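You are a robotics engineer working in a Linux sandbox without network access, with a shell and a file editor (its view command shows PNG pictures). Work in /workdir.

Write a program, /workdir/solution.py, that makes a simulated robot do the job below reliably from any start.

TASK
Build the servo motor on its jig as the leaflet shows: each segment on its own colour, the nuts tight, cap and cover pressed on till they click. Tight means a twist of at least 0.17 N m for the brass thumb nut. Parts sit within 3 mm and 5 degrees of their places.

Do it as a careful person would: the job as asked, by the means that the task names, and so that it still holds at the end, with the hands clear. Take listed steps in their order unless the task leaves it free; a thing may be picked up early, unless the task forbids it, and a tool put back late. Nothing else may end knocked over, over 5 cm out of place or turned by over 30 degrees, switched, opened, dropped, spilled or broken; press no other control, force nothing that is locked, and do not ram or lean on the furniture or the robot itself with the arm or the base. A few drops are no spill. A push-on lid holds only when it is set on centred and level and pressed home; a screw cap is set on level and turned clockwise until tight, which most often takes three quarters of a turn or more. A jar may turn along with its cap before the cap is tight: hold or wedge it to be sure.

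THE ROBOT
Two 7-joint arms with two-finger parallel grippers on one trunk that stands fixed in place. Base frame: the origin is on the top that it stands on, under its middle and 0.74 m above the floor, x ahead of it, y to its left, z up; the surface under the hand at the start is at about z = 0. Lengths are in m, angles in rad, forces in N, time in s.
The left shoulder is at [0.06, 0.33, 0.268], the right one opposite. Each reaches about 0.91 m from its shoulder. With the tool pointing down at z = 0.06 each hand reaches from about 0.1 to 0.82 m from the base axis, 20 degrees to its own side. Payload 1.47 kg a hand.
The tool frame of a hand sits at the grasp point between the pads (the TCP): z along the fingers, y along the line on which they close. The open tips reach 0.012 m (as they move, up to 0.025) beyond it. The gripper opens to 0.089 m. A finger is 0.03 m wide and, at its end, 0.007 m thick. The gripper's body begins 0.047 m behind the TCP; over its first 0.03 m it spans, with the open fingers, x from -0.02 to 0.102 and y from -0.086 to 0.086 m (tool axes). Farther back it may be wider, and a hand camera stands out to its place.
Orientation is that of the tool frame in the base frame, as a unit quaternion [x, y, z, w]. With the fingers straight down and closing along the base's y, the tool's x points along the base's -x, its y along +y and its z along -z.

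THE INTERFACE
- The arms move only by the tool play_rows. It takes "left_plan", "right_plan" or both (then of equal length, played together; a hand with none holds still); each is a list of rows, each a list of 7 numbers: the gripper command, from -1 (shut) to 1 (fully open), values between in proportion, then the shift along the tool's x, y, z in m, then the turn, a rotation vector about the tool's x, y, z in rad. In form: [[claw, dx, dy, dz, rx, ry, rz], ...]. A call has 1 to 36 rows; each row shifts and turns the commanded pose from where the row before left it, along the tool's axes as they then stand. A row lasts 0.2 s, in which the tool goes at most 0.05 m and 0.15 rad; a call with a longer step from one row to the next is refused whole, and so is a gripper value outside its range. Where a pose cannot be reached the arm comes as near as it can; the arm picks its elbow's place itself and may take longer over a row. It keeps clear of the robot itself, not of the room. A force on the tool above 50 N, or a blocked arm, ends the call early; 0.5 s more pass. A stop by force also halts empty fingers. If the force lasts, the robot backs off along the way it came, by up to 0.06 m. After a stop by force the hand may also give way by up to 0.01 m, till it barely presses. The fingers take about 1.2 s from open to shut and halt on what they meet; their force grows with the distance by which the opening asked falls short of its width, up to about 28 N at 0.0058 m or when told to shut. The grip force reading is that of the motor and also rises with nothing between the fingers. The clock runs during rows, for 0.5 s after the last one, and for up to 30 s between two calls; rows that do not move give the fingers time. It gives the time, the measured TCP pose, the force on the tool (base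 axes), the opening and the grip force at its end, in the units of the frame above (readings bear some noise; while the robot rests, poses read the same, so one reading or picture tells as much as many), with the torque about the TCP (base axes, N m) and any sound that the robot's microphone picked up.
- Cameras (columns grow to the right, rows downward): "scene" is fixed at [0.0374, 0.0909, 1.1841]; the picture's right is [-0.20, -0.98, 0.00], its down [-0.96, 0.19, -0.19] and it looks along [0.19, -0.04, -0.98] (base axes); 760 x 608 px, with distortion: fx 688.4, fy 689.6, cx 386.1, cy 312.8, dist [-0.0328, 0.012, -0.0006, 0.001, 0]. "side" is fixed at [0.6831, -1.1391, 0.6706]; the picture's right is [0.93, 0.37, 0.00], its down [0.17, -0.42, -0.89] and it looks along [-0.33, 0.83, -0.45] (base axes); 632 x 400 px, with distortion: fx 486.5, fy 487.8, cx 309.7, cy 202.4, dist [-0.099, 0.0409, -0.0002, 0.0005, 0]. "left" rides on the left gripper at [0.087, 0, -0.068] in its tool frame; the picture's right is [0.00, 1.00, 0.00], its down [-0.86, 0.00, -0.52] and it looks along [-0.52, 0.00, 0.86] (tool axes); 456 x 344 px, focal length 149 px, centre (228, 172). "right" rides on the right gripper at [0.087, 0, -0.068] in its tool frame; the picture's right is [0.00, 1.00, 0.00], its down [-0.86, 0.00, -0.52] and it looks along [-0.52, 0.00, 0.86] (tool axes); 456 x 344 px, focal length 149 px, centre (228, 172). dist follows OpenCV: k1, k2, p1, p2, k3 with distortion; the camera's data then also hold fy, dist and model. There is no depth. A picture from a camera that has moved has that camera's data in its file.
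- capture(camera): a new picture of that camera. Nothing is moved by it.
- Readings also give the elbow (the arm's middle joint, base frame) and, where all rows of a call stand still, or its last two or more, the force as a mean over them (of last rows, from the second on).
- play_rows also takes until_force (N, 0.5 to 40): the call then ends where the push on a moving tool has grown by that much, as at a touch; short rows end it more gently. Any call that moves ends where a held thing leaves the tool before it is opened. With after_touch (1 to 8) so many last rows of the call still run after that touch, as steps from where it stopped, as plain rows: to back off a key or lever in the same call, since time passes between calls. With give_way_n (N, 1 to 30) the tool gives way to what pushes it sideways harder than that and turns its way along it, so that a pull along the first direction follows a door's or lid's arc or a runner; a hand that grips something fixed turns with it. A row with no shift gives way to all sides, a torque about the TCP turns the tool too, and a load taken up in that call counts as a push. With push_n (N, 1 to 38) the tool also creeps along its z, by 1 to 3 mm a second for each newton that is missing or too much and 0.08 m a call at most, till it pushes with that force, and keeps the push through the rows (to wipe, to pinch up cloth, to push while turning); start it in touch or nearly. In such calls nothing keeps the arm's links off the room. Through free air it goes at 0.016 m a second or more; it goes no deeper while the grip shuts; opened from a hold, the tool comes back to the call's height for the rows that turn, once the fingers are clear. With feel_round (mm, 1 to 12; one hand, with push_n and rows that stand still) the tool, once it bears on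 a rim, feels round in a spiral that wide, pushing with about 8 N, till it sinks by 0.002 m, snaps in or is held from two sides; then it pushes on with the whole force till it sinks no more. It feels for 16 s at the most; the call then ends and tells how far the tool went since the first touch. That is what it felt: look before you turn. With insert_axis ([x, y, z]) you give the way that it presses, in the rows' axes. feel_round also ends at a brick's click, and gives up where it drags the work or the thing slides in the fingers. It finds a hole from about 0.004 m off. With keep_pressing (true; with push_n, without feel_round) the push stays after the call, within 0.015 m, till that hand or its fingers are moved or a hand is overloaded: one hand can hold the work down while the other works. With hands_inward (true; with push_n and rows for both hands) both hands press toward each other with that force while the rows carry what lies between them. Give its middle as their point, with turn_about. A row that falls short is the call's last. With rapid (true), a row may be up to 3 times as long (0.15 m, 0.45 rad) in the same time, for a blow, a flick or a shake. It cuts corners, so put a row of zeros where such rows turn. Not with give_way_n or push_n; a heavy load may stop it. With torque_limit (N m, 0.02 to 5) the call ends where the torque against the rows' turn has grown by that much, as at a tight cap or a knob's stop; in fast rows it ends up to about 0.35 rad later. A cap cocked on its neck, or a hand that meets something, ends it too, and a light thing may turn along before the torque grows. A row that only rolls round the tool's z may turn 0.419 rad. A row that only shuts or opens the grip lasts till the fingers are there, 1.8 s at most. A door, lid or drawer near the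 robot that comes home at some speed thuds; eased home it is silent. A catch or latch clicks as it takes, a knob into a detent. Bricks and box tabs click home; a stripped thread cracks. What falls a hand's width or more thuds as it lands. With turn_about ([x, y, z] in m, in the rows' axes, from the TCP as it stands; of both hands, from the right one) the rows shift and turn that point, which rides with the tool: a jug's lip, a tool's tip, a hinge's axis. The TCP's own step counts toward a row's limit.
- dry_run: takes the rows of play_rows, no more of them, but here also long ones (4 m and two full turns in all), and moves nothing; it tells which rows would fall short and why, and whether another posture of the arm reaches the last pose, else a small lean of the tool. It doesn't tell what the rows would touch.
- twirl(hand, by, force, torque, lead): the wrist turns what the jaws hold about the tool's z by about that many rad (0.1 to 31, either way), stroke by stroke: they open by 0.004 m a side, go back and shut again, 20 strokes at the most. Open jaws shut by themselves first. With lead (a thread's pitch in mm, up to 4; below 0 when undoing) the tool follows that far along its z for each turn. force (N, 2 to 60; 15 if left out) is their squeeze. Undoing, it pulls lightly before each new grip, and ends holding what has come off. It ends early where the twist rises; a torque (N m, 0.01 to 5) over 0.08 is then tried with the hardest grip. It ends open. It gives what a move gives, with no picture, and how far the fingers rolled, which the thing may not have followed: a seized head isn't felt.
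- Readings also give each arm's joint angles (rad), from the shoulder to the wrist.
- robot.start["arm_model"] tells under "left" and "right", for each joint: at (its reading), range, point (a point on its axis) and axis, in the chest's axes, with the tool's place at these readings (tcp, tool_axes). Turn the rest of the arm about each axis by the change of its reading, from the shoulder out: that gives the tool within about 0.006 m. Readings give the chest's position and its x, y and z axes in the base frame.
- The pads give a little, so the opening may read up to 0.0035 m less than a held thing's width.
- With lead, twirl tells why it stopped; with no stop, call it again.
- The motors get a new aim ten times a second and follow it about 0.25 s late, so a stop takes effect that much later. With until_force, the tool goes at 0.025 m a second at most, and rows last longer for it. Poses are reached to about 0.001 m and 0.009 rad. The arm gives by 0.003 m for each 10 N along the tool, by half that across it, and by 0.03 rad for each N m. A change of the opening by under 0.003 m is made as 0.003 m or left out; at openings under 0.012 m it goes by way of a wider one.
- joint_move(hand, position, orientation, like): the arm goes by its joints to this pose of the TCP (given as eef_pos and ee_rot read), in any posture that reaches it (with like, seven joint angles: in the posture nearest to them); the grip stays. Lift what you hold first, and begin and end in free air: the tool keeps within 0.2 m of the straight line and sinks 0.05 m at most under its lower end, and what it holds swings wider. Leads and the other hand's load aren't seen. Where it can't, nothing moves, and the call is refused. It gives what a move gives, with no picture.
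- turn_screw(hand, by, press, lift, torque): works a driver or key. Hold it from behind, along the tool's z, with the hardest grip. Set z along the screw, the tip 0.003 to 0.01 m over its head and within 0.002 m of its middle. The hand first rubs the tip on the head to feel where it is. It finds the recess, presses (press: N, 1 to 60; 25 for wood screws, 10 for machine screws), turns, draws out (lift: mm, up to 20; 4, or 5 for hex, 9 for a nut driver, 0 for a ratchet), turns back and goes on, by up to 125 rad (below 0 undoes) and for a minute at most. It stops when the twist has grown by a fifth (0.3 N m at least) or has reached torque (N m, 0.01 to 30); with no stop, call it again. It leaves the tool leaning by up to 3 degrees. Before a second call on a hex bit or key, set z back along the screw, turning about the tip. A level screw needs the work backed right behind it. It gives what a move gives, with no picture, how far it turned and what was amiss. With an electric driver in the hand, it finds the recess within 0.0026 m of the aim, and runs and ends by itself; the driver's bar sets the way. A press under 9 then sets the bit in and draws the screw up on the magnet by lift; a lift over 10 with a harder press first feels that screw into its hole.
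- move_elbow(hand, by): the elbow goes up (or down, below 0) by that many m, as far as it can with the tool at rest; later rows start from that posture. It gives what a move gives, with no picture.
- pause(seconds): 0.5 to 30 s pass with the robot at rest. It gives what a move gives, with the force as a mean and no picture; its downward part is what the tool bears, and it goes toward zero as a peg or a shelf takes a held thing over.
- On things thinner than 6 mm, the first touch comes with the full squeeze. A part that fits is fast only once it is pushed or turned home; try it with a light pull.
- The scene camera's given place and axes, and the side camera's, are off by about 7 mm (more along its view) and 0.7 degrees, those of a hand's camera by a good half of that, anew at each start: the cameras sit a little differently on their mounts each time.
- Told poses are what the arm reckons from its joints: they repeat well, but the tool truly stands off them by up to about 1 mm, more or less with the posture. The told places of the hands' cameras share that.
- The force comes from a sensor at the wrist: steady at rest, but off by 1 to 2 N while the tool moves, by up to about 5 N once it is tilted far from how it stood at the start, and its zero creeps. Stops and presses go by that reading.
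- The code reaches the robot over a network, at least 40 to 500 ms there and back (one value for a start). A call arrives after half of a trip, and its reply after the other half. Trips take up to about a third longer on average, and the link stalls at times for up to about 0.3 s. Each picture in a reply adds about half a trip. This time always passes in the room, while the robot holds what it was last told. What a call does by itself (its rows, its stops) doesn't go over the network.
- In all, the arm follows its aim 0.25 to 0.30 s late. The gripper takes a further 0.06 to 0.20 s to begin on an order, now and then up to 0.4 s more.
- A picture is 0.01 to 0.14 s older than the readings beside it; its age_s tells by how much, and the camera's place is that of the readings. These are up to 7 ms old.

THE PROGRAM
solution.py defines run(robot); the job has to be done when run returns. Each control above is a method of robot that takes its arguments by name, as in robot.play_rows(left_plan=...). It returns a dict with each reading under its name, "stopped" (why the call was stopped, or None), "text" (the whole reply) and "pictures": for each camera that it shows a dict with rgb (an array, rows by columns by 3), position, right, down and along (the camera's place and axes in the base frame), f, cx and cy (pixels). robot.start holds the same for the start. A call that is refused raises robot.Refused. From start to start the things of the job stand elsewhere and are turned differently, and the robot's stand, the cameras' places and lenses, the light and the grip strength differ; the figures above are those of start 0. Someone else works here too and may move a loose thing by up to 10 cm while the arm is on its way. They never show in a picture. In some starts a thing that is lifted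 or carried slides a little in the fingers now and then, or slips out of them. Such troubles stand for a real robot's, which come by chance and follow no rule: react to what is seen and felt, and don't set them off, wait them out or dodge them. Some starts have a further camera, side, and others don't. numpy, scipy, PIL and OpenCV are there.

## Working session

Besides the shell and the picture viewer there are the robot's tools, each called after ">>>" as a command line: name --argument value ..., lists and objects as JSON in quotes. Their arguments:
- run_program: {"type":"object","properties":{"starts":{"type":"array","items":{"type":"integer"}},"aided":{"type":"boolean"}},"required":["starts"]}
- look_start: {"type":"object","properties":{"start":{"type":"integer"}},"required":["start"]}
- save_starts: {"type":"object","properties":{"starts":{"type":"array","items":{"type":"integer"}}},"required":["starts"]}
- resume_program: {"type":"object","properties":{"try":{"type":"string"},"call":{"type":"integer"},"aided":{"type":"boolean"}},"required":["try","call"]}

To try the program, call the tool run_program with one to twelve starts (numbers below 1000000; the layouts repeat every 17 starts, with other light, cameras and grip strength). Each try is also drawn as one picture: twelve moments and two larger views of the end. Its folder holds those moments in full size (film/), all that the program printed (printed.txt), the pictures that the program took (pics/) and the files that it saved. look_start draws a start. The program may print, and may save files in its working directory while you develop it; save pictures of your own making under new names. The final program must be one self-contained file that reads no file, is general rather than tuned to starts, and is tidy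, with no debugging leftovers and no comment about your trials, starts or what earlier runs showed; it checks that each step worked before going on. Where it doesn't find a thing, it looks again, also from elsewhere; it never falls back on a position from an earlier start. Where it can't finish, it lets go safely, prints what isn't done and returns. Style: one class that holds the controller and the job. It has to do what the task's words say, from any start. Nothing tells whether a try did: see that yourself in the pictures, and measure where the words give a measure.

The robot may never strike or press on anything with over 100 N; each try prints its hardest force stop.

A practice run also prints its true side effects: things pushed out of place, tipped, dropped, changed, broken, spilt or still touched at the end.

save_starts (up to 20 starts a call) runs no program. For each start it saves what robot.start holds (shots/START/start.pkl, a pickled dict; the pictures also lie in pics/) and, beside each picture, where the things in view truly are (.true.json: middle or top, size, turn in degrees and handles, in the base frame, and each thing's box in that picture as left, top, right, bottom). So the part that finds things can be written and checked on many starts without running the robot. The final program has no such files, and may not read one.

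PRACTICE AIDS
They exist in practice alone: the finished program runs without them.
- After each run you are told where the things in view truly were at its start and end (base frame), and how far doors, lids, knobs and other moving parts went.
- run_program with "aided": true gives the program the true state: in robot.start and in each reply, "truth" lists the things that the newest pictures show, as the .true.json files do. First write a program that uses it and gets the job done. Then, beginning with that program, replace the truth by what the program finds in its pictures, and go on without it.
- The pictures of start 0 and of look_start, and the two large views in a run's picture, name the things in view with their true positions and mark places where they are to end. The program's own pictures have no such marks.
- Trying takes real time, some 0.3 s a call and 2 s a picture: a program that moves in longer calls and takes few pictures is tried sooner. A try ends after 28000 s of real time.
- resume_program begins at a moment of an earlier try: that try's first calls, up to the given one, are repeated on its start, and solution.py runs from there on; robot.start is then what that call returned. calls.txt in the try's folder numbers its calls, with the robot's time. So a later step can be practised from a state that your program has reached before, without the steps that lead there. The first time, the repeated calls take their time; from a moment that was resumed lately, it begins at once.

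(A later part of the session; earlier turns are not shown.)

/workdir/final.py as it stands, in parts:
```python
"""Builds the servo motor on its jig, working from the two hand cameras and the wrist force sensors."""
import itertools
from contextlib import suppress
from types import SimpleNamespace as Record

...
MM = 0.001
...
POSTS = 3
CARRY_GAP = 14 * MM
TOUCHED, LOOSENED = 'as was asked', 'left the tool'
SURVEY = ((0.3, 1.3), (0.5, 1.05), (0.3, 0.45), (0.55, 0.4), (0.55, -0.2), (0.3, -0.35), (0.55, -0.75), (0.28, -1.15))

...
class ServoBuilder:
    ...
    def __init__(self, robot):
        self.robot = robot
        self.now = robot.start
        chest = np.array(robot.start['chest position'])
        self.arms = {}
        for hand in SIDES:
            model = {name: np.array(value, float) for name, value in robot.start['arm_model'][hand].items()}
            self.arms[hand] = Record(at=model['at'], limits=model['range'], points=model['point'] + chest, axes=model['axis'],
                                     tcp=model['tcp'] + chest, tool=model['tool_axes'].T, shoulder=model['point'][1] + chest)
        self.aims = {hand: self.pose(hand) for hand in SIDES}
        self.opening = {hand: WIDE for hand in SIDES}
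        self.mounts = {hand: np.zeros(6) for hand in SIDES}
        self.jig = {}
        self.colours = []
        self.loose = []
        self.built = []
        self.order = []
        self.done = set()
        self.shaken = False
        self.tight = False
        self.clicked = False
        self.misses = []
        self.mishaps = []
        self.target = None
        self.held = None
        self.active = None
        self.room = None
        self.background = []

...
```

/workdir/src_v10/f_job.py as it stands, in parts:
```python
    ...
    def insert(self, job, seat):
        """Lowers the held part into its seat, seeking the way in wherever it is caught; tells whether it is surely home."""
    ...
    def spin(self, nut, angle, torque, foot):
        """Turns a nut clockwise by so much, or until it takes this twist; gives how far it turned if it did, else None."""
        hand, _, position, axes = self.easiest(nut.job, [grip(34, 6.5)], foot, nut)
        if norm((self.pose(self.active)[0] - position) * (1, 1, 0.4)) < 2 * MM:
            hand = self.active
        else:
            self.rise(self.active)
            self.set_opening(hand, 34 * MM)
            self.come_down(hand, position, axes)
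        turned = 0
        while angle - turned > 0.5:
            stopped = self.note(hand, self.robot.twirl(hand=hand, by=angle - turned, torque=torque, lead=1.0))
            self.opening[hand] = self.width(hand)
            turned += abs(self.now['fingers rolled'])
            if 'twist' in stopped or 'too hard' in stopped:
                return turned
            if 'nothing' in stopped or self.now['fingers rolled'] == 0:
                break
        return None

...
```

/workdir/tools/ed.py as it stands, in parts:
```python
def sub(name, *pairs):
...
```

```bash
cd /workdir; grep -H "twirl" runs/0{47,48,55}*/log.txt | grep "0.22" | grep -v "rose to the torque" | cut -c1-260 | awk 'NR%5==1' | head -16; cat tools/dev.py
```

```text
runs/047_start2007/log.txt:526 t=1612 twirl r [312.  197.1 132.8] y=70 w=35.6 F=[-0.6, -0.6, -0.4] {'by': 12, 'torque': 0.22}  [2588]  fingers rolled: 10.472 strokes: 7
runs/047_start2009/log.txt:976 t=2564 twirl l [ 394.1 -150.3  135.1] y=12 w=35.7 F=[2.9, -1.9, 0.6] {'by': 12, 'torque': 0.22}  [3826]  fingers rolled: 12.008 strokes: 5
runs/047_start2009/log.txt:1066 t=3184 twirl l [ 312.8 -196.4  136.5] y=92 w=35.7 F=[3.8, -2.1, 1.0] {'by': 12, 'torque': 0.22}  [4755]  fingers rolled: 12.008 strokes: 6
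runs/047_start2009/log.txt:1122 t=3527 twirl l [ 394.5 -149.8  135.7] y=12 w=35.7 F=[3.8, -1.9, 0.4] {'by': 12, 'torque': 0.22}  [5275]  fingers rolled: 12.008 strokes: 5
runs/047_start2009/log.txt:1212 t=4138 twirl l [ 313.8 -196.4  135.3] y=72 w=35.9 F=[3.5, -1.3, -0.2] {'by': 12, 'torque': 0.22}  [6544]  fingers rolled: 12.008 strokes: 5
runs/047_start2009/log.txt:1294 t=4737 twirl l [ 394.3 -150.6  135.2] y=52 w=35.9 F=[3.5, -1.0, -0.6] {'by': 12, 'torque': 0.22}  [7783]  fingers rolled: 12.008 strokes: 5
runs/047_start2009/log.txt:1358 t=5128 twirl l [ 313.6 -196.4  135.8] y=72 w=35.7 F=[4.3, -0.6, -0.2] {'by': 12, 'torque': 0.22}  [8489]  fingers rolled: 12.008 strokes: 6
runs/047_start2009/log.txt:1440 t=5722 twirl l [ 393.7 -149.2  135. ] y=12 w=35.7 F=[3.9, -0.1, -0.6] {'by': 12, 'torque': 0.22}  [9727]  fingers rolled: 12.008 strokes: 5
runs/047_start2009/log.txt:1504 t=6074 twirl l [ 313.1 -197.6  135.2] y=92 w=35.7 F=[4.0, 0.7, -0.5] {'by': 12, 'torque': 0.22}  [10266]  fingers rolled: 12.008 strokes: 5
runs/047_start2009/log.txt:1586 t=6637 twirl l [ 394.1 -150.5  134. ] y=13 w=35.7 F=[4.3, 0.0, -0.1] {'by': 12, 'torque': 0.22}  [11066]  fingers rolled: 12.008 strokes: 5
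runs/047_start2009/log.txt:1679 t=7244 twirl r [ 313.5 -196.6  134.1] y=73 w=35.7 F=[-1.9, -1.9, -0.8] {'by': 12, 'torque': 0.22}  [11979]  fingers rolled: 12.008 strokes: 5
runs/047_start2009/log.txt:1735 t=7593 twirl r [ 394.4 -150.8  135.5] y=-168 w=35.9 F=[-2.5, -2.6, -0.8] {'by': 12, 'torque': 0.22}  [12509]  fingers rolled: 12.008 strokes: 6
runs/047_start2009/log.txt:1810 t=8170 twirl r [ 394.6 -149.8  135.4] y=-168 w=35.9 F=[-2.0, -2.2, -1.2] {'by': 12, 'torque': 0.22}  [13440]  fingers rolled: 12.008 strokes: 6
runs/047_start2009/log.txt:1852 t=8507 twirl r [ 314.3 -195.9  140.6] y=56 w=35.9 F=[-1.6, -2.3, -1.6] {'by': 1.1790000000000003, 'torque': 0.22}  [14061]  fingers rolled: 1.187 strokes: 2
runs/048_start2026/log.txt:659 t=2037 twirl r [ 313.2 -195.6  133.1] y=112 w=35.5 F=[-0.2, 1.1, -0.6] {'by': 12, 'torque': 0.22}  [2445]  fingers rolled: 8.011 strokes: 9
"""dev wrapper: logs calls and (aided) truth comparisons"""
import sys,time,json,pickle,traceback,re
sys.path[:0]=['/workdir','/workdir/tools']
import numpy as np, cv2, shutil
shutil.copy('/workdir/job.py','job_used.py')
import job
from job import *
np.set_printoptions(precision=1,suppress=True,linewidth=220)
LIMIT=5400; T0=time.time(); LOG=open('log.txt','w',buffering=1); OUT=[]
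def log(*a): print(*a,file=LOG)
def say(*a): log('##',*a); OUT.append(' '.join(map(str,a)))
job.print=say
NAME={'bearing':'bearing','yellow':'yellow segment','green':'green segment','red stator':'red segment','bus ring':'ring','housing':'housing','rotor':'rotor','shield':'shield','seal':'seal','spacer':'spacer','pulley':'pulley','nut':'nut','cover':'cover','cap':'cap'}
def kind(n): return next((v for k,v in NAME.items() if k in n),n)
def tpose(t):
    k=kind(t['name']); c=np.array(t['centre'][:2]); y=t['yaw']*DEG
    if k=='shield': y+=np.pi/2; c=c-0.0087*heading(y)
    if k=='cover': y+=np.pi/2
    return np.r_[c,y]
class Proxy:
    def __init__(s,r): s.r=r; s.start=r.start; s.Refused=r.Refused; s.n=0; s.truth=[]
    def __getattr__(s,name):
        f=getattr(s.r,name)
        def g(**k):
            s.n+=1
            if time.time()-T0>LIMIT: raise TimeoutError('dev limit')
            try: o=f(**k)
            except s.r.Refused as e: log(s.n,name,'REFUSED',e,{a:np.round(b,3).tolist() if a!='hand' else b for a,b in k.items() if 'plan' not in a}); raise
            if name=='capture':
                t=o.get('truth',[]); s.truth=t['things'] if isinstance(t,dict) else t; s.pic=o['pictures']; log(s.n,'capture',k['camera']); return o
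            if name=='dry_run': log(s.n,name,o['text']); return o
            h=k.get('hand') or ('left' if 'left_plan' in k else 'right')
            R=Rotation.from_quat(o[h+'_ee_rot']).as_matrix()
            ex=[l for l in o['text'].split('\n') if not l.startswith(('left_','right_','chest','t:','stops so','stopped','left joints','right joints','head pan'))]
            log(s.n,f"t={o['t']:.0f}",name[:5],h[0],np.array(o[h+'_eef_pos'])*1000,f"y={yaw_of(R)/DEG:.0f} w={o[h+'_grip_width']*1000:.1f} F={o[h+'_wrist_force']}",
                {a:b for a,b in k.items() if a in('until_force','push_n','feel_round','by','torque')} or '',np.round(o[h+'_joint angles'],1).tolist() if name=='joint_move' else '',f'[{time.time()-T0:.0f}]',re.sub(r'; the commanded.*|stopped in | \((left|right) hand\)','',o['stopped'] or '').replace('the force on the tool changed by as much as was asked','TOUCH'),*ex)
            return o
        return g
class Dev(ServoBuilder):
    peek=True; n=0
    def true(s,k,near,hand=None,name=None):
        if hand:
            p=s.robot.capture(camera=hand)['pictures'][hand]
            if name: s.save(p,name,hand)
        c=[t for t in s.robot.truth if kind(t['name'])==k and (k!='nut' or name=='slip' or norm(np.array(t['centre'][:2])-near[:2])<.03)]
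        return min(c,key=lambda t:norm(np.array(t['centre'][:len(near)])-near)) if c else None
    def save(s,p,name,hand):
        name=f'{s.robot.n:04d}_{name}'.replace(' ','_'); cv2.imwrite(name+'.png',p['rgb'][:,:,::-1])
        P,R=s.pose(hand); j={k:(x.tolist() if hasattr(x,'tolist') else x) for k,x in p.items() if k!='rgb'}|dict(tcp=P.tolist(),axes=R.tolist(),mount=s.mounts[hand].tolist(),hand=hand,truth=s.robot.truth,width=s.width(hand),jig=s.jig[hand].tolist() if hand in s.jig else None)
        if s.held: j|=dict(kind=s.held.part.kind,gp=s.held.grip.position.tolist(),ga=s.held.grip.axes.tolist())
        json.dump(j,open(name+'.json','w'))
    def look(s,hand):
        v=super().look(hand); s.save(s.robot.pic[hand],'look',hand); s.lastlook=s.robot.n; return v
    def get_bearings(s):
        super().get_bearings()
        log('## jig',{h:(j*[1000,1000,1/DEG]) for h,j in s.jig.items()},{h:m*1000 for h,m in s.mounts.items()},s.colours,len(s.loose),'parts')
    def inspect(s,hand,part,yaw):
        p0=part.pose.copy()
        try: super().inspect(hand,part,yaw)
        finally:
            t=s.true(part.kind,part.pose[:2]); ly=part.model is not SHAPES[part.kind]
            if part.fallen or ly: log('## fallen',part.kind,'call',s.lastlook,'lying' if ly else 'inverted' if part.inverted else 'upright',part.pose*[1000,1000,1/DEG],'foot',round(part.foot*1000),'LOST'*bool(part.lost),'true',t and (np.array(t['centre'])*1000,t['tilt'],t['yaw']))
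            elif t: log('## inspect',part.kind,hand,'shift',(part.pose-p0)[:2]*1000,'err',(part.pose-tpose(t))[:2]*1000,round(wrap(part.pose[2]-tpose(t)[2])/DEG,1) if SHAPES[part.kind].period else '',t['tilt'])
    def take_stock(s,views,region,least):
        lost={p.kind for p in s.loose if p.lost}; t=time.time(); super().take_stock(views,region,least)
        if lost: log('## stock',len(views),[(p.kind,'L'*(p.model is not SHAPES[p.kind]),(p.pose[:2]*1000).round().tolist(),round(p.foot*1000),round(p.score,2),'LOST'*bool(p.lost)) for p in s.loose if p.kind in lost],round(time.time()-t))
    def drag(s,way):
        say('drag',way.part.kind,way.hand,round(way.cost,1)); log('##   from',way.part.pose[:2]*1000,'to',way.seat[:2]*1000); super().drag(way)
    def hemmed_in(s,hand,yaw):
        r=super().hemmed_in(hand,yaw); log('## hemmed',r); return r
    def tip(s,way):
        log('## tip',way.part.kind,way.hand,round(way.cost,1),s.now[way.hand+'_joint angles']); super().tip(way); log('   joints',s.now[way.hand+'_joint angles'])
    def inhand(s,tag):
        h=s.held.hand; P,R=s.pose(h); k=s.held.part.kind; g=s.held.grip
        c=P+R@((np.array([0,0,SHAPES[k].top/2])-g.position)@g.axes)
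        t=s.true(k,c,h,tag+'_'+k)
        if t and s.held.part.model is SHAPES[k] and abs(g.axes[2,2])>.85:
            e=(np.r_[tpose(t)[:2],t['centre'][2]]-c)@R*1000; log('##',tag,k,'inhand err',e,'tilt',t['tilt'])
            if norm(e)>2.2 or t['tilt']>2: OUT.append(f"[{tag} {k} {e} tilt {t['tilt']}]")
    def take(s,way):
        log('## take',way.part.kind,way.hand,'cost',round(way.cost,1),'gripcost',round(way.grip.cost,1),'seat',way.seat*[1000,1000,1/DEG])
        super().take(way)
        s.t_take=s.now['t']
        if s.peek and not way.part.fallen: s.inhand('grasp')
    def come_down(s,hand,position,axes,*a,**k):
        r=super().come_down(hand,position,axes,*a,**k)
        if s.peek and s.held and position[2]-s.held.grip.position[2]>.03: s.inhand('over')
        return r
    def note(s,hand,reply,aim=None):
        held=s.held
        try: return super().note(hand,reply,aim)
        except RuntimeError:
            P=s.pose(hand)[0]; say(f"SLIP {held.part.kind} after {s.now['t']-getattr(s,'t_take',0):.0f}s foot {(P[2]-held.grip.position[2])*1000:.0f} d_jig {norm(P[:2]-s.jig[hand][:2])*1000:.0f}")
            if s.peek:
                t=s.true(held.part.kind,P[:2],hand,'slip')
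                if t: say('->',(np.array(t['centre'])-np.r_[P[:2],0])*1000,'tilt',t['tilt'])
            raise
    drops=()
    def carry(s,position,axes):
        h=s.held.hand
        if len(s.built) in s.drops and s.from_plate(position)<0:
            s.drops.remove(len(s.built)); s.rise(h); poses=s.route(h,position,axes); k=max(1,int(len(poses)*s.rng.uniform(.6,1)))
            for b in range(0,k,MOST_ROWS): s.follow(h,poses[b:min(k,b+MOST_ROWS)])
            held,old=s.held,s.opening[h]; s.held=None; s.set_opening(h,held.grip.width+10*MM); s.now=s.robot.pause(seconds=1); s.held=held; say('TEST DROP'); s.set_opening(h,old)
        super().carry(position,axes)
    def put_down(s,seat):
        OUT.append(f'[put down {s.held.part.kind}]'); super().put_down(seat)
    def fit(s,j):
        log('## ==== STEP',j.kind,'call',s.robot.n); 
        try: pickle.dump({k:v for k,v in s.__dict__.items() if k not in('robot','room','now','background') and not callable(v)},open(f'state_{s.robot.n:04d}.pkl','wb'))
        except Exception as e: log('nopickle',e)
        super().fit(j)
        if s.peek:
            p=s.built[-1]; t=s.true(p.kind,np.r_[p.pose[:2],p.foot],s.active,'done_'+p.kind)
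            if t:
                e=(tpose(t)-p.pose)[:2]*1000; dz=(t['foot_top_z'][0]-j.foot)*1000; log('## done',j.kind,e,'dz',round(dz),'tilt',t['tilt'])
                if norm(e)>2.5 or abs(dz)>1.5 or t['tilt']>2: OUT.append(f"[done {j.kind} {e} dz {dz:.0f} tilt {t['tilt']}]")
    def map_room(s,heights):
        super().map_room(heights); np.save('heights.npy',heights.astype('f2'))
def main(robot,body=lambda b:b.run(),peek=True):
    t=time.time(); b=Dev(Proxy(robot)); b.peek=peek and 'truth' in robot.start
    import os; n=int(os.getcwd().split('start')[-1]); b.rng=np.random.default_rng(n)
    if 6000<n<7000: b.drops=set(b.rng.choice(20,4,replace=False).tolist())
    try: body(b)
    except Exception: log(traceback.format_exc()); OUT.append('EXC '+traceback.format_exc()[-260:])
    OUT[:]=[o for o in OUT if not o.startswith(('caught','felt')) and 'slipped out' not in o]
    print(' | '.join(OUT)[-300:]); print('built',len(b.built),'calls',b.robot.n,'sim',b.now['t'],'real',round(time.time()-t))
def restore(b,d,n):
    st=pickle.load(open(f'/workdir/runs/{d}/state_{n:04d}.pkl','rb')); b.__dict__.update(st); b.map_room(np.load(f'/workdir/runs/{d}/heights.npy').astype('f4')); b.robot.n=n

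def job_for(b,kind):
    if kind.endswith('segment'): return b.segment_step(b.colours.index(kind.split()[0]),[])
    return next(j for j in [FIRST_BEARING]+UP_TO_NUTS+AFTER_NUTS if j.kind==kind)
def cycle(b,j,tips=9):
    """the program's own loop, stopped when the part is ready for the jig or after so many tips"""
    for _ in range(9):
        way=b.checked_way(j)
        if norm(way.seat[:2]-b.seat_pose(way.hand,j,0)[:2])<MM: return way
        if not way.grip.width: b.drag(way); continue
        b.take(way)
        if way.grip.then: b.tip(way); tips-=1
        b.put_down(way.seat); b.rise(way.hand)
        if not tips: return way

def flip(b,kind):
    """really turns a part upside down by two tips"""
    j=job_for(b,kind); p=b.best_way([q for q in b.loose if q.kind==kind and not q.fallen],j).part
    p.fallen=p.inverted=True; p.seen_by=None; old=job.shows_underside; job.shows_underside=lambda v,q:q.model is SHAPES[q.kind]; keep=[q for q in b.loose if q.kind==kind and q is not p]
    for q in keep: q.fallen=False
    try:
        b.do(cycle,b,j,1); job.shows_underside=old; p=next(q for q in b.loose if q.kind==kind and q.fallen)
        def ins(hand,part,yaw):
            Dev.inspect(b,hand,part,yaw)
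            if kind=='nut' and part.model is not SHAPES[kind]: part.pose[2]+=np.pi
        b.inspect=ins; b.do(cycle,b,j,1)
    finally: job.shows_underside=old; b.__dict__.pop('inspect',None)
    return j
```

```bash
cd /workdir; grep -rh "too hard" runs/02[5-9]*/printed.txt runs/0[34]*/log.txt 2>/dev/null | cut -c1-300 | head -5; grep -n "Refused" src/*.py
```

```text
['fingers rolled: 3.019', 'strokes: 4', 'stopped: it turns too hard, or the strokes slip, at about 0.19 N m']
['fingers rolled: 3.194', 'strokes: 4', 'stopped: it turns too hard, or the strokes slip, at about 0.19 N m']
['fingers rolled: 3.019', 'strokes: 4', 'stopped: it turns too hard, or the strokes slip, at about 0.19 N m']
['fingers rolled: 3.019', 'strokes: 4', 'stopped: it turns too hard, or the strokes slip, at about 0.18 N m']
src/e_look.py:30:                with suppress(self.robot.Refused):
src/f_job.py:387:            except (RuntimeError, self.robot.Refused) as trouble:
src/f_job.py:407:        except (RuntimeError, self.robot.Refused):
src/f_job.py:412:        except (RuntimeError, self.robot.Refused):
```

```bash
cd /workdir; python3 - <<'E'
import sys; sys.path.insert(0,'/workdir/tools')
from ed import sub
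sub('a', "import itertools\n", "import itertools\nimport re\n")
sub('c', "CARRY_GAP = 14 * MM\n", "CARRY_GAP = 14 * MM\nTIGHT = 0.17\n")
sub('d', "        self.now = robot.start\n", "        self.troubles = RuntimeError, ValueError, robot.Refused\n        self.now = robot.start\n")
sub('f', """            if 'twist' in stopped or 'too hard' in stopped:
""", """            slipping = re.search(r'at about ([\\d.]+) N m', stopped)
            if 'twist' in stopped or slipping and float(slipping[1]) >= min(torque, TIGHT):
""")
s=open('src/f_job.py').read().replace("except (RuntimeError, self.robot.Refused)","except self.troubles"); open('src/f_job.py','w').write(s)
E
python3 tools/build.py; diff v/final_v10.py final.py; cp tools/wrapper.py solution.py
```

```text
1697 lines
2a3
> import re
514a516
> TIGHT = 0.17
737a740
>         self.troubles = RuntimeError, ValueError, robot.Refused
1601c1604,1605
<             if 'twist' in stopped or 'too hard' in stopped:
---
>             slipping = re.search(r'at about ([\d.]+) N m', stopped)
>             if 'twist' in stopped or slipping and float(slipping[1]) >= min(torque, TIGHT):
1658c1662
<             except (RuntimeError, self.robot.Refused) as trouble:
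---
>             except self.troubles as trouble:
1678c1682
<         except (RuntimeError, self.robot.Refused):
---
>         except self.troubles:
1683c1687
<         except (RuntimeError, self.robot.Refused):
---
>         except self.troubles:
```

>>> run_program --starts '[6035,6037,6040,6042,6044,6046,6048,6051]' --aided true

```text
start 6035: the program ran to its end; ended at 4938 s after 2208 calls; force stops 0; side effects: none; picture: runs/063_start6035/film.png
truly, at the start (base frame, m): motor bearing middle [0.169, 0.106, 0.005], turned 122.0 degrees; motor bearing middle [0.465, 0.078, 0.005], turned -80.0 degrees; yellow stator segment middle [0.329, 0.353, 0.026], turned 98.0 degrees; green stator segment middle [0.44, -0.007, 0.026], turned -22.0 degrees; red stator segment middle [0.354, 0.257, 0.026], turned 170.0 degrees; yellow stator segment middle [0.247, 0.526, 0.026], turned -173.0 degrees; green stator segment middle [0.209, 0.354, 0.026], turned 116.0 degrees; red stator segment middle [0.291, 0.172, 0.026], turned -33.0 degrees; orange bus ring middle [0.452, 0.333, 0.005], turned 64.0 degrees; blue stator housing middle [0.151, -0.071, 0.034], turned -170.0 degrees; servo rotor middle [0.079, -0.17, 0.07], turned -94.0 degrees; front shield middle [0.426, -0.364, 0.014], turned 91.0 degrees; brown lip seal middle [0.292, -0.245, 0.005], turned -33.0 degrees; black shaft spacer middle [0.548, -0.343, 0.005], turned 97.0 degrees; toothed pulley middle [0.143, -0.433, 0.011], turned 170.0 degrees; brass thumb nut middle [0.248, -0.102, 0.007], turned -54.0 degrees
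truly, at the end (base frame, m): green stator segment middle [0.313, 0.016, 0.054], turned 150.0 degrees; red stator segment middle [0.367, 0.016, 0.054], turned 27.0 degrees; green stator segment middle [0.367, -0.015, 0.054], turned -31.0 degrees; red stator segment middle [0.313, -0.016, 0.054], turned -150.0 degrees; orange bus ring middle [0.341, 0.0, 0.08], turned 62.0 degrees; blue stator housing middle [0.34, 0.0, 0.062], turned 179.0 degrees; front shield middle [0.336, -0.007, 0.105], turned 150.0 degrees; brown lip seal middle [0.34, 0.0, 0.119], turned 1.0 degrees; toothed pulley middle [0.34, 0.0, 0.147], turned -2.0 degrees; brass thumb nut middle [0.313, -0.047, 0.112], turned -49.0 degrees; brass thumb nut middle [0.313, 0.047, 0.112], turned 49.0 degrees; brass thumb nut middle [0.394, 0.0, 0.112], turned -112.0 degrees; red shaft cap middle [0.34, 0.0, 0.166], turned -89.0 degrees; black terminal cover middle [0.273, 0.0, 0.04], turned -89.0 degrees
 [-145.1 -144.4    7. ] tilt 0 | TEST DROP | SLIP pulley after 13s foot 80 d_jig 144 | -> [-65.2 -18.5  18. ] tilt 90 | [put down pulley] | [put down pulley] | [over pulley [-0.   0.3 -0.6] tilt 180] | [done pulley [0.1 0.2] dz 0 tilt 180] | SLIP cover after 10s foot 63 d_jig 204 | pressed True -0.8
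built 20 calls 2208 sim 4937.5 real 3936

start 6037: the program ran to its end; ended at 2836 s after 1758 calls; force stops 0; side effects: sm ring on the floor; picture: runs/063_start6037/film.png
truly, at the start (base frame, m): motor bearing middle [0.484, 0.38, 0.005], turned -80.0 degrees; motor bearing middle [0.327, 0.025, 0.005], turned 163.0 degrees; yellow stator segment middle [0.315, 0.113, 0.026], turned -75.0 degrees; green stator segment middle [0.434, 0.155, 0.026], turned 58.0 degrees; red stator segment middle [0.456, 0.043, 0.026], turned -122.0 degrees; yellow stator segment middle [0.385, 0.006, 0.026], turned 121.0 degrees; green stator segment middle [0.402, 0.329, 0.026], turned -2.0 degrees; red stator segment middle [0.157, 0.081, 0.026], turned 82.0 degrees; orange bus ring middle [0.615, 0.305, 0.005], turned 141.0 degrees; blue stator housing middle [0.397, -0.437, 0.034], turned 170.0 degrees; servo rotor middle [0.295, -0.313, 0.07], turned -175.0 degrees; front shield middle [0.436, -0.573, 0.014], turned 89.0 degrees; brown lip seal middle [0.305, -0.5, 0.005], turned -7.0 degrees; black shaft spacer middle [0.229, -0.229, 0.005], turned 91.0 degrees; toothed pulley middle [0.221, -0.381, 0.011], turned -20.0 degrees; brass thumb nut middle [0.154, -0.161, 0.007], turned 178.0 degrees
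truly, at the end (base frame, m): 
put down housing] | the housing does not go into its place | [put down housing] | the housing does not go into its place | [put down housing] | the housing does not go into its place | Not done: bearing, housing, shield, nut, seal, spacer, pulley, cover, cap, tightening the nuts | [put down housing]
built 9 calls 1758 sim 2835.7 real 2284

start 6040: the program ran to its end; ended at 7993 s after 4038 calls; force stops 1, the hardest at 50 N; side effects: none; picture: runs/063_start6040/film.png
truly, at the start (base frame, m): motor bearing middle [0.487, 0.329, 0.005], turned 20.0 degrees; motor bearing middle [0.228, 0.028, 0.005], turned -48.0 degrees; yellow stator segment middle [0.332, -0.252, 0.026], turned -64.0 degrees; green stator segment middle [0.161, -0.018, 0.026], turned -78.0 degrees; red stator segment middle [0.502, 0.123, 0.026], turned -104.0 degrees; yellow stator segment middle [0.23, 0.129, 0.026], turned 116.0 degrees; green stator segment middle [0.31, 0.288, 0.026], turned -77.0 degrees; red stator segment middle [0.351, -0.047, 0.026], turned -63.0 degrees; orange bus ring middle [0.544, 0.218, 0.005], turned 119.0 degrees; blue stator housing middle [0.424, -0.445, 0.034], turned 40.0 degrees; servo rotor middle [0.312, -0.403, 0.07], turned -32.0 degrees; front shield middle [0.46, -0.625, 0.014], turned 162.0 degrees; brown lip seal middle [0.103, -0.527, 0.005], turned -104.0 degrees; black shaft spacer middle [0.481, -0.326, 0.005], turned 116.0 degrees; toothed pulley middle [0.291, -0.521, 0.011], turned 92.0 degrees; brass thumb nut middle [0.432, -0.204, 0.007], turned 39.0 degrees
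truly, at the end (base frame, m): motor bearing middle [0.34, -0.15, 0.033], turned -7.0 degrees; motor bearing middle [0.228, 0.028, 0.005], turned -48.0 degrees; yellow stator segment middle [0.362, -0.121, 0.044], turned 51.0 degrees; green stator segment middle [0.161, -0.018, 0.026], turned -78.0 degrees; red stator segment middle [0.502, 0.123, 0.026], turned -104.0 degrees; yellow stator segment middle [0.34, -0.182, 0.054], turned -90.0 degrees; green stator segment middle [0.368, -0.166, 0.054], turned -34.0 degrees; red stator segment middle [0.33, 0.108, 0.026], turned -135.0 degrees; orange bus ring middle [0.544, 0.218, 0.005], turned 119.0 degrees; blue stator housing middle [0.424, -0.445, 0.034], turned 40.0 degrees; servo rotor middle [0.312, -0.403, 0.07], turned -32.0 degrees; front shield middle [0.46, -0.625, 0.014], turned 162.0 degrees; brown lip seal middle [0.103, -0.527, 0.005], turned -104.0 degrees; black shaft spacer middle [0.481, -0.326, 0.005], turned 116.0 degrees; toothed pulley middle [0.291, -0.521, 0.011], turned 92.0 degrees; brass thumb nut middle [0.432, -0.204, 0.007], turned 39.0 degrees
nt] | drag red segment right 20.0 | EXC   reply = self.robot.play_rows(**{hand + '_plan': rows}, **options)
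  File "/workdir/tools/dev.py", line 26, in g
    if time.time()-T0>LIMIT: raise TimeoutError('dev limit')
                             ^^^^^^^^^^^^^^^^^^^^^^^^^^^^^^^
TimeoutError: dev limit

built 3 calls 4039 sim 7992.5 real 5400

start 6042: the program ran to its end; ended at 2106 s after 955 calls; force stops 0; side effects: none; picture: runs/063_start6042/film.png
truly, at the start (base frame, m): motor bearing middle [0.363, -0.122, 0.005], turned -96.0 degrees; motor bearing middle [0.181, -0.057, 0.005], turned -23.0 degrees; yellow stator segment middle [0.264, 0.297, 0.026], turned 67.0 degrees; green stator segment middle [0.255, -0.08, 0.026], turned 5.0 degrees; red stator segment middle [0.293, 0.159, 0.026], turned -18.0 degrees; yellow stator segment middle [0.437, -0.18, 0.026], turned 167.0 degrees; green stator segment middle [0.34, -0.055, 0.026], turned 33.0 degrees; red stator segment middle [0.199, -0.25, 0.026], turned -99.0 degrees; orange bus ring middle [0.475, 0.098, 0.005], turned -50.0 degrees; blue stator housing middle [0.214, -0.446, 0.034], turned -51.0 degrees; servo rotor middle [0.346, -0.581, 0.07], turned 140.0 degrees; front shield middle [0.485, -0.609, 0.014], turned -1.0 degrees; brown lip seal middle [0.281, -0.348, 0.005], turned -128.0 degrees; black shaft spacer middle [0.151, -0.703, 0.005], turned 81.0 degrees; toothed pulley middle [0.373, -0.759, 0.011], turned 178.0 degrees; brass thumb nut middle [0.235, -0.639, 0.007], turned 48.0 degrees
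truly, at the end (base frame, m): motor bearing middle [0.34, -0.249, 0.097], turned -141.0 degrees; motor bearing middle [0.34, -0.25, 0.033], turned -52.0 degrees; yellow stator segment middle [0.34, -0.282, 0.054], turned -89.0 degrees; green stator segment middle [0.367, -0.266, 0.054], turned -28.0 degrees; red stator segment middle [0.313, -0.266, 0.054], turned -150.0 degrees; yellow stator segment middle [0.34, -0.219, 0.054], turned 88.0 degrees; green stator segment middle [0.312, -0.234, 0.054], turned 151.0 degrees; red stator segment middle [0.367, -0.234, 0.054], turned 30.0 degrees; orange bus ring middle [0.34, -0.25, 0.08], turned -105.0 degrees; blue stator housing middle [0.34, -0.25, 0.062], turned -88.0 degrees; servo rotor middle [0.34, -0.249, 0.099], turned -160.0 degrees; front shield middle [0.336, -0.242, 0.105], turned 30.0 degrees; brown lip seal middle [0.34, -0.249, 0.119], turned -20.0 degrees; black shaft spacer middle [0.34, -0.249, 0.131], turned 168.0 degrees; toothed pulley middle [0.34, -0.249, 0.147], turned -79.0 degrees; brass thumb nut middle [0.394, -0.25, 0.112], turned 113.0 degrees
[-0.2  0.8  0.4] tilt 178] | [done red segment [ 1.1 -0.3] dz 0 tilt 180] | TEST DROP | SLIP ring after 12s foot 110 d_jig 118 | -> [ 6.8 21.9  9. ] tilt 6 | [put down ring] | TEST DROP | SLIP pulley after 14s foot 182 d_jig 70 | -> [  -3.8 -101.6   11. ] tilt 0 | [put down cover] | pressed True 0.1
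built 20 calls 955 sim 2105.5 real 1634

start 6044: the program ran to its end; ended at 4553 s after 2029 calls; force stops 0; side effects: none; picture: runs/063_start6044/film.png
truly, at the start (base frame, m): motor bearing middle [0.242, -0.107, 0.005], turned -3.0 degrees; motor bearing middle [0.409, 0.1, 0.005], turned -56.0 degrees; yellow stator segment middle [0.581, 0.128, 0.026], turned -137.0 degrees; green stator segment middle [0.135, 0.037, 0.026], turned 17.0 degrees; red stator segment middle [0.119, 0.1, 0.026], turned 88.0 degrees; yellow stator segment middle [0.239, 0.052, 0.026], turned 109.0 degrees; green stator segment middle [0.392, -0.134, 0.026], turned 150.0 degrees; red stator segment middle [0.344, 0.103, 0.026], turned -65.0 degrees; orange bus ring middle [0.224, 0.234, 0.005], turned 3.0 degrees; blue stator housing middle [0.198, -0.448, 0.034], turned -110.0 degrees; servo rotor middle [0.355, -0.404, 0.07], turned -113.0 degrees; front shield middle [0.479, -0.612, 0.014], turned -171.0 degrees; brown lip seal middle [0.194, -0.272, 0.005], turned 31.0 degrees; black shaft spacer middle [0.42, -0.5, 0.005], turned -119.0 degrees; toothed pulley middle [0.334, -0.531, 0.011], turned -53.0 degrees; brass thumb nut middle [0.342, -0.469, 0.007], turned -132.0 degrees
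truly, at the end (base frame, m): motor bearing middle [0.34, -0.25, 0.097], turned -35.0 degrees; motor bearing middle [0.34, -0.25, 0.033], turned -130.0 degrees; yellow stator segment middle [0.34, -0.281, 0.054], turned -89.0 degrees; green stator segment middle [0.367, -0.266, 0.054], turned -31.0 degrees; red stator segment middle [0.367, -0.234, 0.054], turned 29.0 degrees; yellow stator segment middle [0.34, -0.219, 0.054], turned 91.0 degrees; green stator segment middle [0.313, -0.234, 0.054], turned 150.0 degrees; red stator segment middle [0.313, -0.266, 0.054], turned -151.0 degrees; orange bus ring middle [0.34, -0.249, 0.08], turned 99.0 degrees; blue stator housing middle [0.34, -0.25, 0.062], turned -150.0 degrees; servo rotor middle [0.34, -0.25, 0.099], turned -83.0 degrees; front shield middle [0.348, -0.25, 0.105], turned -90.0 degrees; brown lip seal middle [0.34, -0.25, 0.119], turned -6.0 degrees; black shaft spacer middle [0.34, -0.25, 0.131], turned -74.0 degrees; toothed pulley middle [0.34, -0.25, 0.147], turned -8.0 degrees; brass thumb nut middle [0.313, -0.203, 0.112], turned -85.0 degrees
o into its place | [put down shield] | the shield does not go into its place | [put down shield] | the shield does not go into its place | [put down shield] | TEST DROP | SLIP nut after 18s foot 14 d_jig 149 | -> [-3.8 -9.4  7. ] tilt 0 | pressed 0.2 | TEST DROP | SLIP cap after 16s foot 182 d_jig 8
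built 20 calls 2029 sim 4553.2 real 3692

start 6046: the program ran to its end; ended at 2641 s after 1059 calls; force stops 0; side effects: none; picture: runs/063_start6046/film.png
truly, at the start (base frame, m): motor bearing middle [0.28, 0.157, 0.005], turned 7.0 degrees; motor bearing middle [0.576, 0.392, 0.005], turned 139.0 degrees; yellow stator segment middle [0.452, -0.075, 0.026], turned -147.0 degrees; green stator segment middle [0.364, 0.114, 0.026], turned 107.0 degrees; red stator segment middle [0.595, 0.237, 0.026], turned -89.0 degrees; yellow stator segment middle [0.429, 0.235, 0.026], turned 67.0 degrees; green stator segment middle [0.444, 0.068, 0.026], turned -117.0 degrees; red stator segment middle [0.354, 0.258, 0.026], turned 124.0 degrees; orange bus ring middle [0.241, 0.349, 0.005], turned 91.0 degrees; blue stator housing middle [0.466, -0.335, 0.034], turned -77.0 degrees; servo rotor middle [0.388, -0.154, 0.07], turned 81.0 degrees; front shield middle [0.358, -0.533, 0.014], turned 126.0 degrees; brown lip seal middle [0.221, -0.044, 0.005], turned -16.0 degrees; black shaft spacer middle [0.328, -0.308, 0.005], turned -49.0 degrees; toothed pulley middle [0.289, -0.219, 0.011], turned -34.0 degrees; brass thumb nut middle [0.16, 0.016, 0.007], turned 172.0 degrees
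truly, at the end (base frame, m): motor bearing middle [0.34, -0.05, 0.097], turned -7.0 degrees; motor bearing middle [0.34, -0.05, 0.033], turned 124.0 degrees; yellow stator segment middle [0.34, -0.019, 0.054], turned 90.0 degrees; green stator segment middle [0.313, -0.035, 0.054], turned 150.0 degrees; yellow stator segment middle [0.34, -0.081, 0.054], turned -89.0 degrees; green stator segment middle [0.367, -0.066, 0.054], turned -31.0 degrees; red stator segment middle [0.313, -0.066, 0.054], turned -150.0 degrees; orange bus ring middle [0.34, -0.051, 0.08], turned 89.0 degrees; blue stator housing middle [0.34, -0.05, 0.062], turned -47.0 degrees; servo rotor middle [0.34, -0.05, 0.099], turned 81.0 degrees; front shield middle [0.336, -0.058, 0.105], turned 150.0 degrees; brown lip seal middle [0.34, -0.05, 0.119], turned 5.0 degrees; black shaft spacer middle [0.34, -0.05, 0.131], turned -4.0 degrees; toothed pulley middle [0.34, -0.05, 0.147], turned 128.0 degrees; brass thumb nut middle [0.394, -0.05, 0.112], turned 96.0 degrees; brass thumb nut middle [0.313, -0.097, 0.112], turned 20.0 degrees
tilt 90 | [put down pulley] | [put down pulley] | [over pulley [-1.3 -0.4  0. ] tilt 180] | [done pulley [-0.4  0.3] dz 0 tilt 180] | [put down cover] | TEST DROP | SLIP cover after 14s foot 89 d_jig 117 | [put down cover] | [put down cover] | [put down cover] | pressed True -0.3 | pressed True -1.0
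built 20 calls 1059 sim 2640.5 real 2155

start 6048: the program ran to its end; ended at 3392 s after 2106 calls; force stops 0; side effects: none; picture: runs/063_start6048/film.png
truly, at the start (base frame, m): motor bearing middle [0.137, 0.043, 0.005], turned 131.0 degrees; motor bearing middle [0.525, 0.108, 0.005], turned -122.0 degrees; yellow stator segment middle [0.607, 0.217, 0.026], turned -96.0 degrees; green stator segment middle [0.379, 0.033, 0.026], turned -25.0 degrees; red stator segment middle [0.339, 0.351, 0.026], turned -80.0 degrees; yellow stator segment middle [0.438, -0.141, 0.026], turned -62.0 degrees; green stator segment middle [0.46, 0.245, 0.026], turned 102.0 degrees; red stator segment middle [0.468, -0.286, 0.026], turned -128.0 degrees; orange bus ring middle [0.292, 0.045, 0.005], turned -94.0 degrees; blue stator housing middle [0.408, -0.448, 0.034], turned -98.0 degrees; servo rotor middle [0.211, -0.323, 0.07], turned 168.0 degrees; front shield middle [0.448, -0.592, 0.014], turned 72.0 degrees; brown lip seal middle [0.324, -0.267, 0.005], turned -156.0 degrees; black shaft spacer middle [0.288, -0.529, 0.005], turned -179.0 degrees; toothed pulley middle [0.285, -0.444, 0.011], turned -110.0 degrees; brass thumb nut middle [0.287, -0.039, 0.007], turned -96.0 degrees
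truly, at the end (base frame, m): motor bearing middle [0.137, 0.043, 0.005], turned 131.0 degrees; motor bearing middle [0.343, -0.132, 0.05], turned -178.0 degrees; yellow stator segment middle [0.353, -0.22, 0.021], turned -169.0 degrees; green stator segment middle [0.375, -0.171, 0.054], turned -30.0 degrees; red stator segment middle [0.305, -0.171, 0.054], turned -150.0 degrees; yellow stator segment middle [0.338, -0.107, 0.054], turned 90.0 degrees; green stator segment middle [0.312, -0.135, 0.054], turned 151.0 degrees; red stator segment middle [0.377, -0.131, 0.054], turned 30.0 degrees; orange bus ring middle [0.437, 0.112, 0.005], turned -82.0 degrees; blue stator housing middle [0.394, 0.065, 0.039], turned -131.0 degrees; servo rotor middle [0.339, -0.198, 0.059], turned 179.0 degrees; front shield middle [0.448, -0.592, 0.014], turned 72.0 degrees; brown lip seal middle [0.296, -0.262, 0.005], turned -167.0 degrees; black shaft spacer middle [0.288, -0.529, 0.005], turned -179.0 degrees; toothed pulley middle [0.285, -0.444, 0.011], turned -110.0 degrees; brass thumb nut middle [0.287, -0.039, 0.007], turned -96.0 degrees
hing on their way to the housing | drag housing right -20.0 | [put down housing] | [put down housing] | [over housing [0.5 2.  1.6] tilt 179] | the housing does not go into its place | Not done: bearing, housing, shield, nut, seal, spacer, pulley, cover, cap, tightening the nuts | [put down housing]
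built 9 calls 2106 sim 3392.4 real 2712

start 6051: the program ran to its end; ended at 2597 s after 1040 calls; force stops 0; side effects: none; picture: runs/063_start6051/film.png
truly, at the start (base frame, m): motor bearing middle [0.583, 0.27, 0.005], turned -107.0 degrees; motor bearing middle [0.222, 0.08, 0.005], turned -29.0 degrees; yellow stator segment middle [0.171, 0.345, 0.026], turned 131.0 degrees; green stator segment middle [0.297, -0.226, 0.026], turned -57.0 degrees; red stator segment middle [0.386, 0.201, 0.026], turned -26.0 degrees; yellow stator segment middle [0.577, 0.14, 0.026], turned 153.0 degrees; green stator segment middle [0.444, 0.176, 0.026], turned -47.0 degrees; red stator segment middle [0.336, 0.035, 0.026], turned 87.0 degrees; orange bus ring middle [0.374, 0.356, 0.005], turned 176.0 degrees; blue stator housing middle [0.416, -0.362, 0.034], turned -85.0 degrees; servo rotor middle [0.188, -0.306, 0.07], turned -35.0 degrees; front shield middle [0.321, -0.642, 0.014], turned 165.0 degrees; brown lip seal middle [0.242, -0.439, 0.005], turned 160.0 degrees; black shaft spacer middle [0.288, -0.435, 0.005], turned -179.0 degrees; toothed pulley middle [0.504, -0.472, 0.011], turned 62.0 degrees; brass thumb nut middle [0.508, -0.404, 0.007], turned -32.0 degrees
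truly, at the end (base frame, m): motor bearing middle [0.34, -0.1, 0.097], turned -170.0 degrees; green stator segment middle [0.368, -0.116, 0.054], turned -28.0 degrees; red stator segment middle [0.312, -0.116, 0.054], turned -150.0 degrees; green stator segment middle [0.312, -0.084, 0.054], turned 150.0 degrees; red stator segment middle [0.367, -0.084, 0.054], turned 31.0 degrees; orange bus ring middle [0.34, -0.1, 0.08], turned 101.0 degrees; blue stator housing middle [0.34, -0.1, 0.062], turned -40.0 degrees; servo rotor middle [0.34, -0.1, 0.099], turned -5.0 degrees; front shield middle [0.349, -0.1, 0.105], turned -89.0 degrees; brown lip seal middle [0.34, -0.1, 0.119], turned -141.0 degrees; black shaft spacer middle [0.34, -0.1, 0.131], turned -103.0 degrees; toothed pulley middle [0.34, -0.1, 0.147], turned 121.0 degrees; brass thumb nut middle [0.313, -0.147, 0.112], turned 1.0 degrees; brass thumb nut middle [0.394, -0.1, 0.112], turned -128.0 degrees; brass thumb nut middle [0.313, -0.053, 0.112], turned 28.0 degrees; red shaft cap middle [0.34, -0.1, 0.166], turned 3.0 degrees
t is not in its place | [put down nut] | [put down nut] | the fingers did not close on the nut | drag nut left -20.0 | TEST DROP | SLIP seal after 13s foot 75 d_jig 145 | -> [  4.8 -16.3   5. ] tilt 180 | [over seal [ 0.3 -0.8  0.5] tilt 179] | [done seal [0.1 0. ] dz 0 tilt 180] | pressed True -0.9
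built 20 calls 1040 sim 2596.4 real 2090
```

```bash
cd /workdir; cp final.py solution.py; cp -r src src_v11; cat tools/tr.sh; cat tools/ex.sh; cat tools/rep.py; grep -h "tilt 1[78][0-9]\|tilt 180" runs/063_*/log.txt | grep "## done" | cut -c1-120
```

```text
#!/bin/sh
# troubles of a run
grep -a -n '^##' runs/$1/log.txt | grep -av 'inspect\|inhand\|## done\|slipped out' | sed 's/  */ /g; s/array//g; s/## //; s/gripcost/g/' | cut -c1-${W:-170}
#!/bin/sh
# ex.sh RUN PATTERN BEFORE AFTER [nth]
n=$(grep -a -n "$2" runs/$1/log.txt | sed -n "${5:-1}p" | cut -d: -f1); sed -n "$((n-$3)),$((n+$4))p" runs/$1/log.txt | sed 's/play_ //; s/  */ /g; s/{.until_force.: /u/; s/\[[0-9]*\]//' | cut -c1-${W:-170}
"""offline helpers on a dev run's saved pictures"""
import sys; sys.path[:0]=['/workdir','/workdir/tools']
from job import *
import job,glob,json,pickle,time,re
np.set_printoptions(precision=1,suppress=True,linewidth=200)
def meta(f): return json.load(open(f[:-3]+'json'))
def load(f,mount=None):
    j=meta(f); j['rgb']=cv2.imread(f)[:,:,::-1]; return make_view(j,np.array(j['mount']) if mount is None else mount[j['hand']])
def looks(d): return sorted(glob.glob(f'/workdir/runs/{d}/*look.png'))
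def builder(d):
    """state after get_bearings, and the views it used"""
    fs=looks(d); n=int(d.split('start')[1])%17
    b=ServoBuilder(Record(start=pickle.load(open(f'/workdir/shots/{n}/start.pkl','rb')),Refused=KeyError))
    for f in fs:
        j=meta(f)
        if j['jig']: b.jig[j['hand']]=np.array(j['jig']); b.mounts[j['hand']]=np.array(j['mount'])
    first=next(int(m[1]) for m in map(re.compile(r'## ==== STEP.* call (\d+)').match,open(f'/workdir/runs/{d}/log.txt')) if m)
    b.map_room(np.load(f'/workdir/runs/{d}/heights.npy').astype('f4'))
    return b,[load(f,b.mounts) for f in fs if int(f.split('/')[-1][:4])<=first]
def show(ps): return [(p.kind,'L'*(p.model is not SHAPES[p.kind]),(p.pose[:2]*1000).round().tolist(),round(p.foot*1000),round(p.score,2)) for p in ps]
def crop(f,xyz,r,size=160):
    v=load(f); px=project(v,np.array([xyz]))[0]; h=int(r*v.f/((np.array(xyz)-v.position)@v.axes[2]))+1
    im=cv2.copyMakeBorder(cv2.imread(f),300,300,300,300,0); x,y=(np.clip(px,-100,550)+300).astype(int)
    im=cv2.resize(im[y-h:y+h,x-h:x+h],(size,size),interpolation=cv2.INTER_CUBIC); cv2.putText(im,f.split('/')[-1][:4],(2,12),0,.4,(255,255,0),1); return im
def sheet(ims,cols,out='/workdir/v/a.png'):
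    ims=ims+[0*ims[0]]*(-len(ims)%cols); cv2.imwrite(out,np.vstack([np.hstack(ims[i:i+cols]) for i in range(0,len(ims),cols)]))
## done green segment [0.1 0.5] dz 0 tilt 180
## done yellow segment [ 1.1 -0.3] dz 0 tilt 180
## done pulley [0.1 0.2] dz 0 tilt 180
## done green segment [0.1 1.7] dz 0 tilt 180
## done red segment [ 1.1 -0.3] dz 0 tilt 180
## done red segment [ 0.7 -0.8] dz 0 tilt 180
## done pulley [-0.4  0.3] dz 0 tilt 180
## done yellow segment [-0.8  0.5] dz 0 tilt 180
## done seal [0.1 0. ] dz 0 tilt 180
```

```bash
cd /workdir; for r in 6037 6048; do echo == $r; grep "^##" runs/063_start$r/log.txt | grep -v "inspect\|inhand\|## take\|caught\|## jig" | cut -c4-170 | awk '{k=$0; gsub(/[-0-9. ]+/,"",k); if(k!=p) print; p=k}' | head -48; done
```

```text
== 6037
==== STEP bearing call 72
TEST DROP
SLIP bearing after 14s foot 100 d_jig 107
-> [-0.9 -4.7 10. ] tilt 159
the bearing slipped out of the fingers
==== STEP bearing call 89
stock 5 [('bearing', '', [327.0, 26.0], 0, np.float64(0.74), ''), ('bearing', '', [348.0, -0.0], 0, np.float64(0.53), '')] 4
fallen bearing call 109 upright [344.7  -0.4   0. ] foot 0  true (array([345.,   2.,  10.]), 159, 168.0)
drag bearing right 21.1
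  from [344.7  -0.4] to [374.7  51.5]
stock 5 [('bearing', '', [346.0, 61.0], 0, np.float64(0.74), ''), ('bearing', '', [379.0, 51.0], 0, np.float64(0.64), '')] 3
fallen bearing call 137 upright [346.8  60.8   0. ] foot 0  true None
felt bearing 0.4
==== STEP yellow segment call 162
==== STEP green segment call 184
hemmed False
==== STEP red segment call 214
hemmed False
==== STEP yellow segment call 250
==== STEP green segment call 271
hemmed False
==== STEP red segment call 305
TEST DROP
SLIP red segment after 10s foot 132 d_jig 63
the red segment slipped out of the fingers
==== STEP red segment call 322
stock 5 [('red segment', '', [379.0, -46.0], 12, np.float64(0.55), '')] 2
fallen red segment call 353 upright [377.3 -47.4 210.9] foot 12  true None
==== STEP ring call 390
==== STEP rotor call 414
==== STEP housing call 440
TEST DROP
SLIP housing after 15s foot 182 d_jig 54
the housing slipped out of the fingers
==== STEP housing call 456
stock 5 [('housing', 'L', [310.0, -180.0], 0, np.float64(0.26), '')] 2
fallen housing call 478 lying [ 308.8 -170.2  104.3] foot 0  true None
the fingers met something on their way to the housing
==== STEP housing call 483
fallen housing call 487 lying [ 308.8 -170.2  104.3] foot 0 LOST true None
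the housing is no longer where it was seen
==== STEP housing call 487
stock 5 [('housing', 'L', [309.0, -170.0], 0, np.float64(0.26), 'LOST')] 2
stock 21 [('housing', 'L', [314.0, -151.0], 33, np.float64(0.24), '')] 4
fallen housing call 558 upright [ 306.4 -143.7    0. ] foot 33  true None
the fingers met something on their way to the housing
==== STEP housing call 564
fallen housing call 567 lying [ 298.5 -135.8   30. ] foot 33  true None
== 6048
==== STEP bearing call 74
felt bearing -0.6
done bearing [-0.9 -0.5] dz 0 tilt 0
==== STEP green segment call 102
done green segment [-1.3 -1.6] dz 0 tilt 0
==== STEP red segment call 123
done red segment [-0.2  0.4] dz 0 tilt 0
==== STEP yellow segment call 145
SLIP yellow segment after 10s foot 14 d_jig 200
-> [-4.9 45.5  9. ] tilt 90
the yellow segment slipped out of the fingers
==== STEP yellow segment call 159
stock 5 [('yellow segment', '', [442.0, -139.0], 0, np.float64(0.54), ''), ('yellow segment', 'L', [464.0, 48.0], 0, np.float64(0.71), '')] 3
fallen yellow segment call 176 lying [464.   50.6  41.2] foot 0  true (array([463.,  50.,   9.]), 90, -48.0)
tip yellow segment left 0.5 [-0.017, 0.826, 0.344, 1.669, 0.539, 1.309, -2.442]
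fallen yellow segment call 198 upright [468.7  54.7  22.7] foot 0  true (array([467.,  54.,  26.]), 180, 23.0)
hemmed False
done yellow segment [-0.8  0.5] dz 0 tilt 180
==== STEP green segment call 224
TEST DROP
SLIP green segment after 10s foot 131 d_jig 45
-> [-59.9 -17.7  54. ] tilt 0
the green segment slipped out of the fingers
==== STEP green segment call 240
stock 5 [('green segment', 'L', [334.0, -49.0], 0, np.float64(0.43), '')] 2
fallen green segment call 274 lying [331.1 -49.6 108.2] foot 0  true (array([335., -51.,  15.]), 115, -74.0)
drag green segment left 20.4
  from [332.2 -48.7] to [374.6  -6.3]
stock 5 [('green segment', 'L', [359.0, -14.0], 0, np.float64(0.75), '')] 1
fallen green segment call 306 lying [359.4 -13.  113.6] foot 0  true (array([360., -13.,   9.]), 90, -155.0)
SLIP green segment after 9s foot 16 d_jig 266
-> [-27.6 -13.7   9. ] tilt 90
the green segment slipped out of the fingers
==== STEP green segment call 316
stock 5 [('green segment', 'L', [429.0, 74.0], 0, np.float64(0.74), '')] 1
fallen green segment call 335 lying [429.4  74.2  51.3] foot 0  true (array([430.,  74.,   9.]), 90, 141.0)
tip green segment left 0.4 [-0.155, 0.665, 0.407, 1.988, 0.667, 1.127, -2.496]
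fallen green segment call 360 upright [433.6  76.6  70. ] foot 0  true (array([434.,  76.,  26.]), 0, 70.0)
done green segment [-0.7  0.4] dz 0 tilt 0
==== STEP red segment call 377
done red segment [ 0.3 -0.6] dz 0 tilt 0
==== STEP yellow segment call 398
SLIP yellow segment after 8s foot 14 d_jig 174
-> [  0.1 -63.4  26. ] tilt 0
the yellow segment slipped out of the fingers
==== STEP yellow segment call 417
stock 5 [('yellow segment', '', [466.0, -94.0], 0, np.float64(0.87), '')] 2
fallen yellow segment call 437 upright [467.1 -93.5 341.3] foot 0  true (array([467., -93.,  26.]), 0, -19.0)
```

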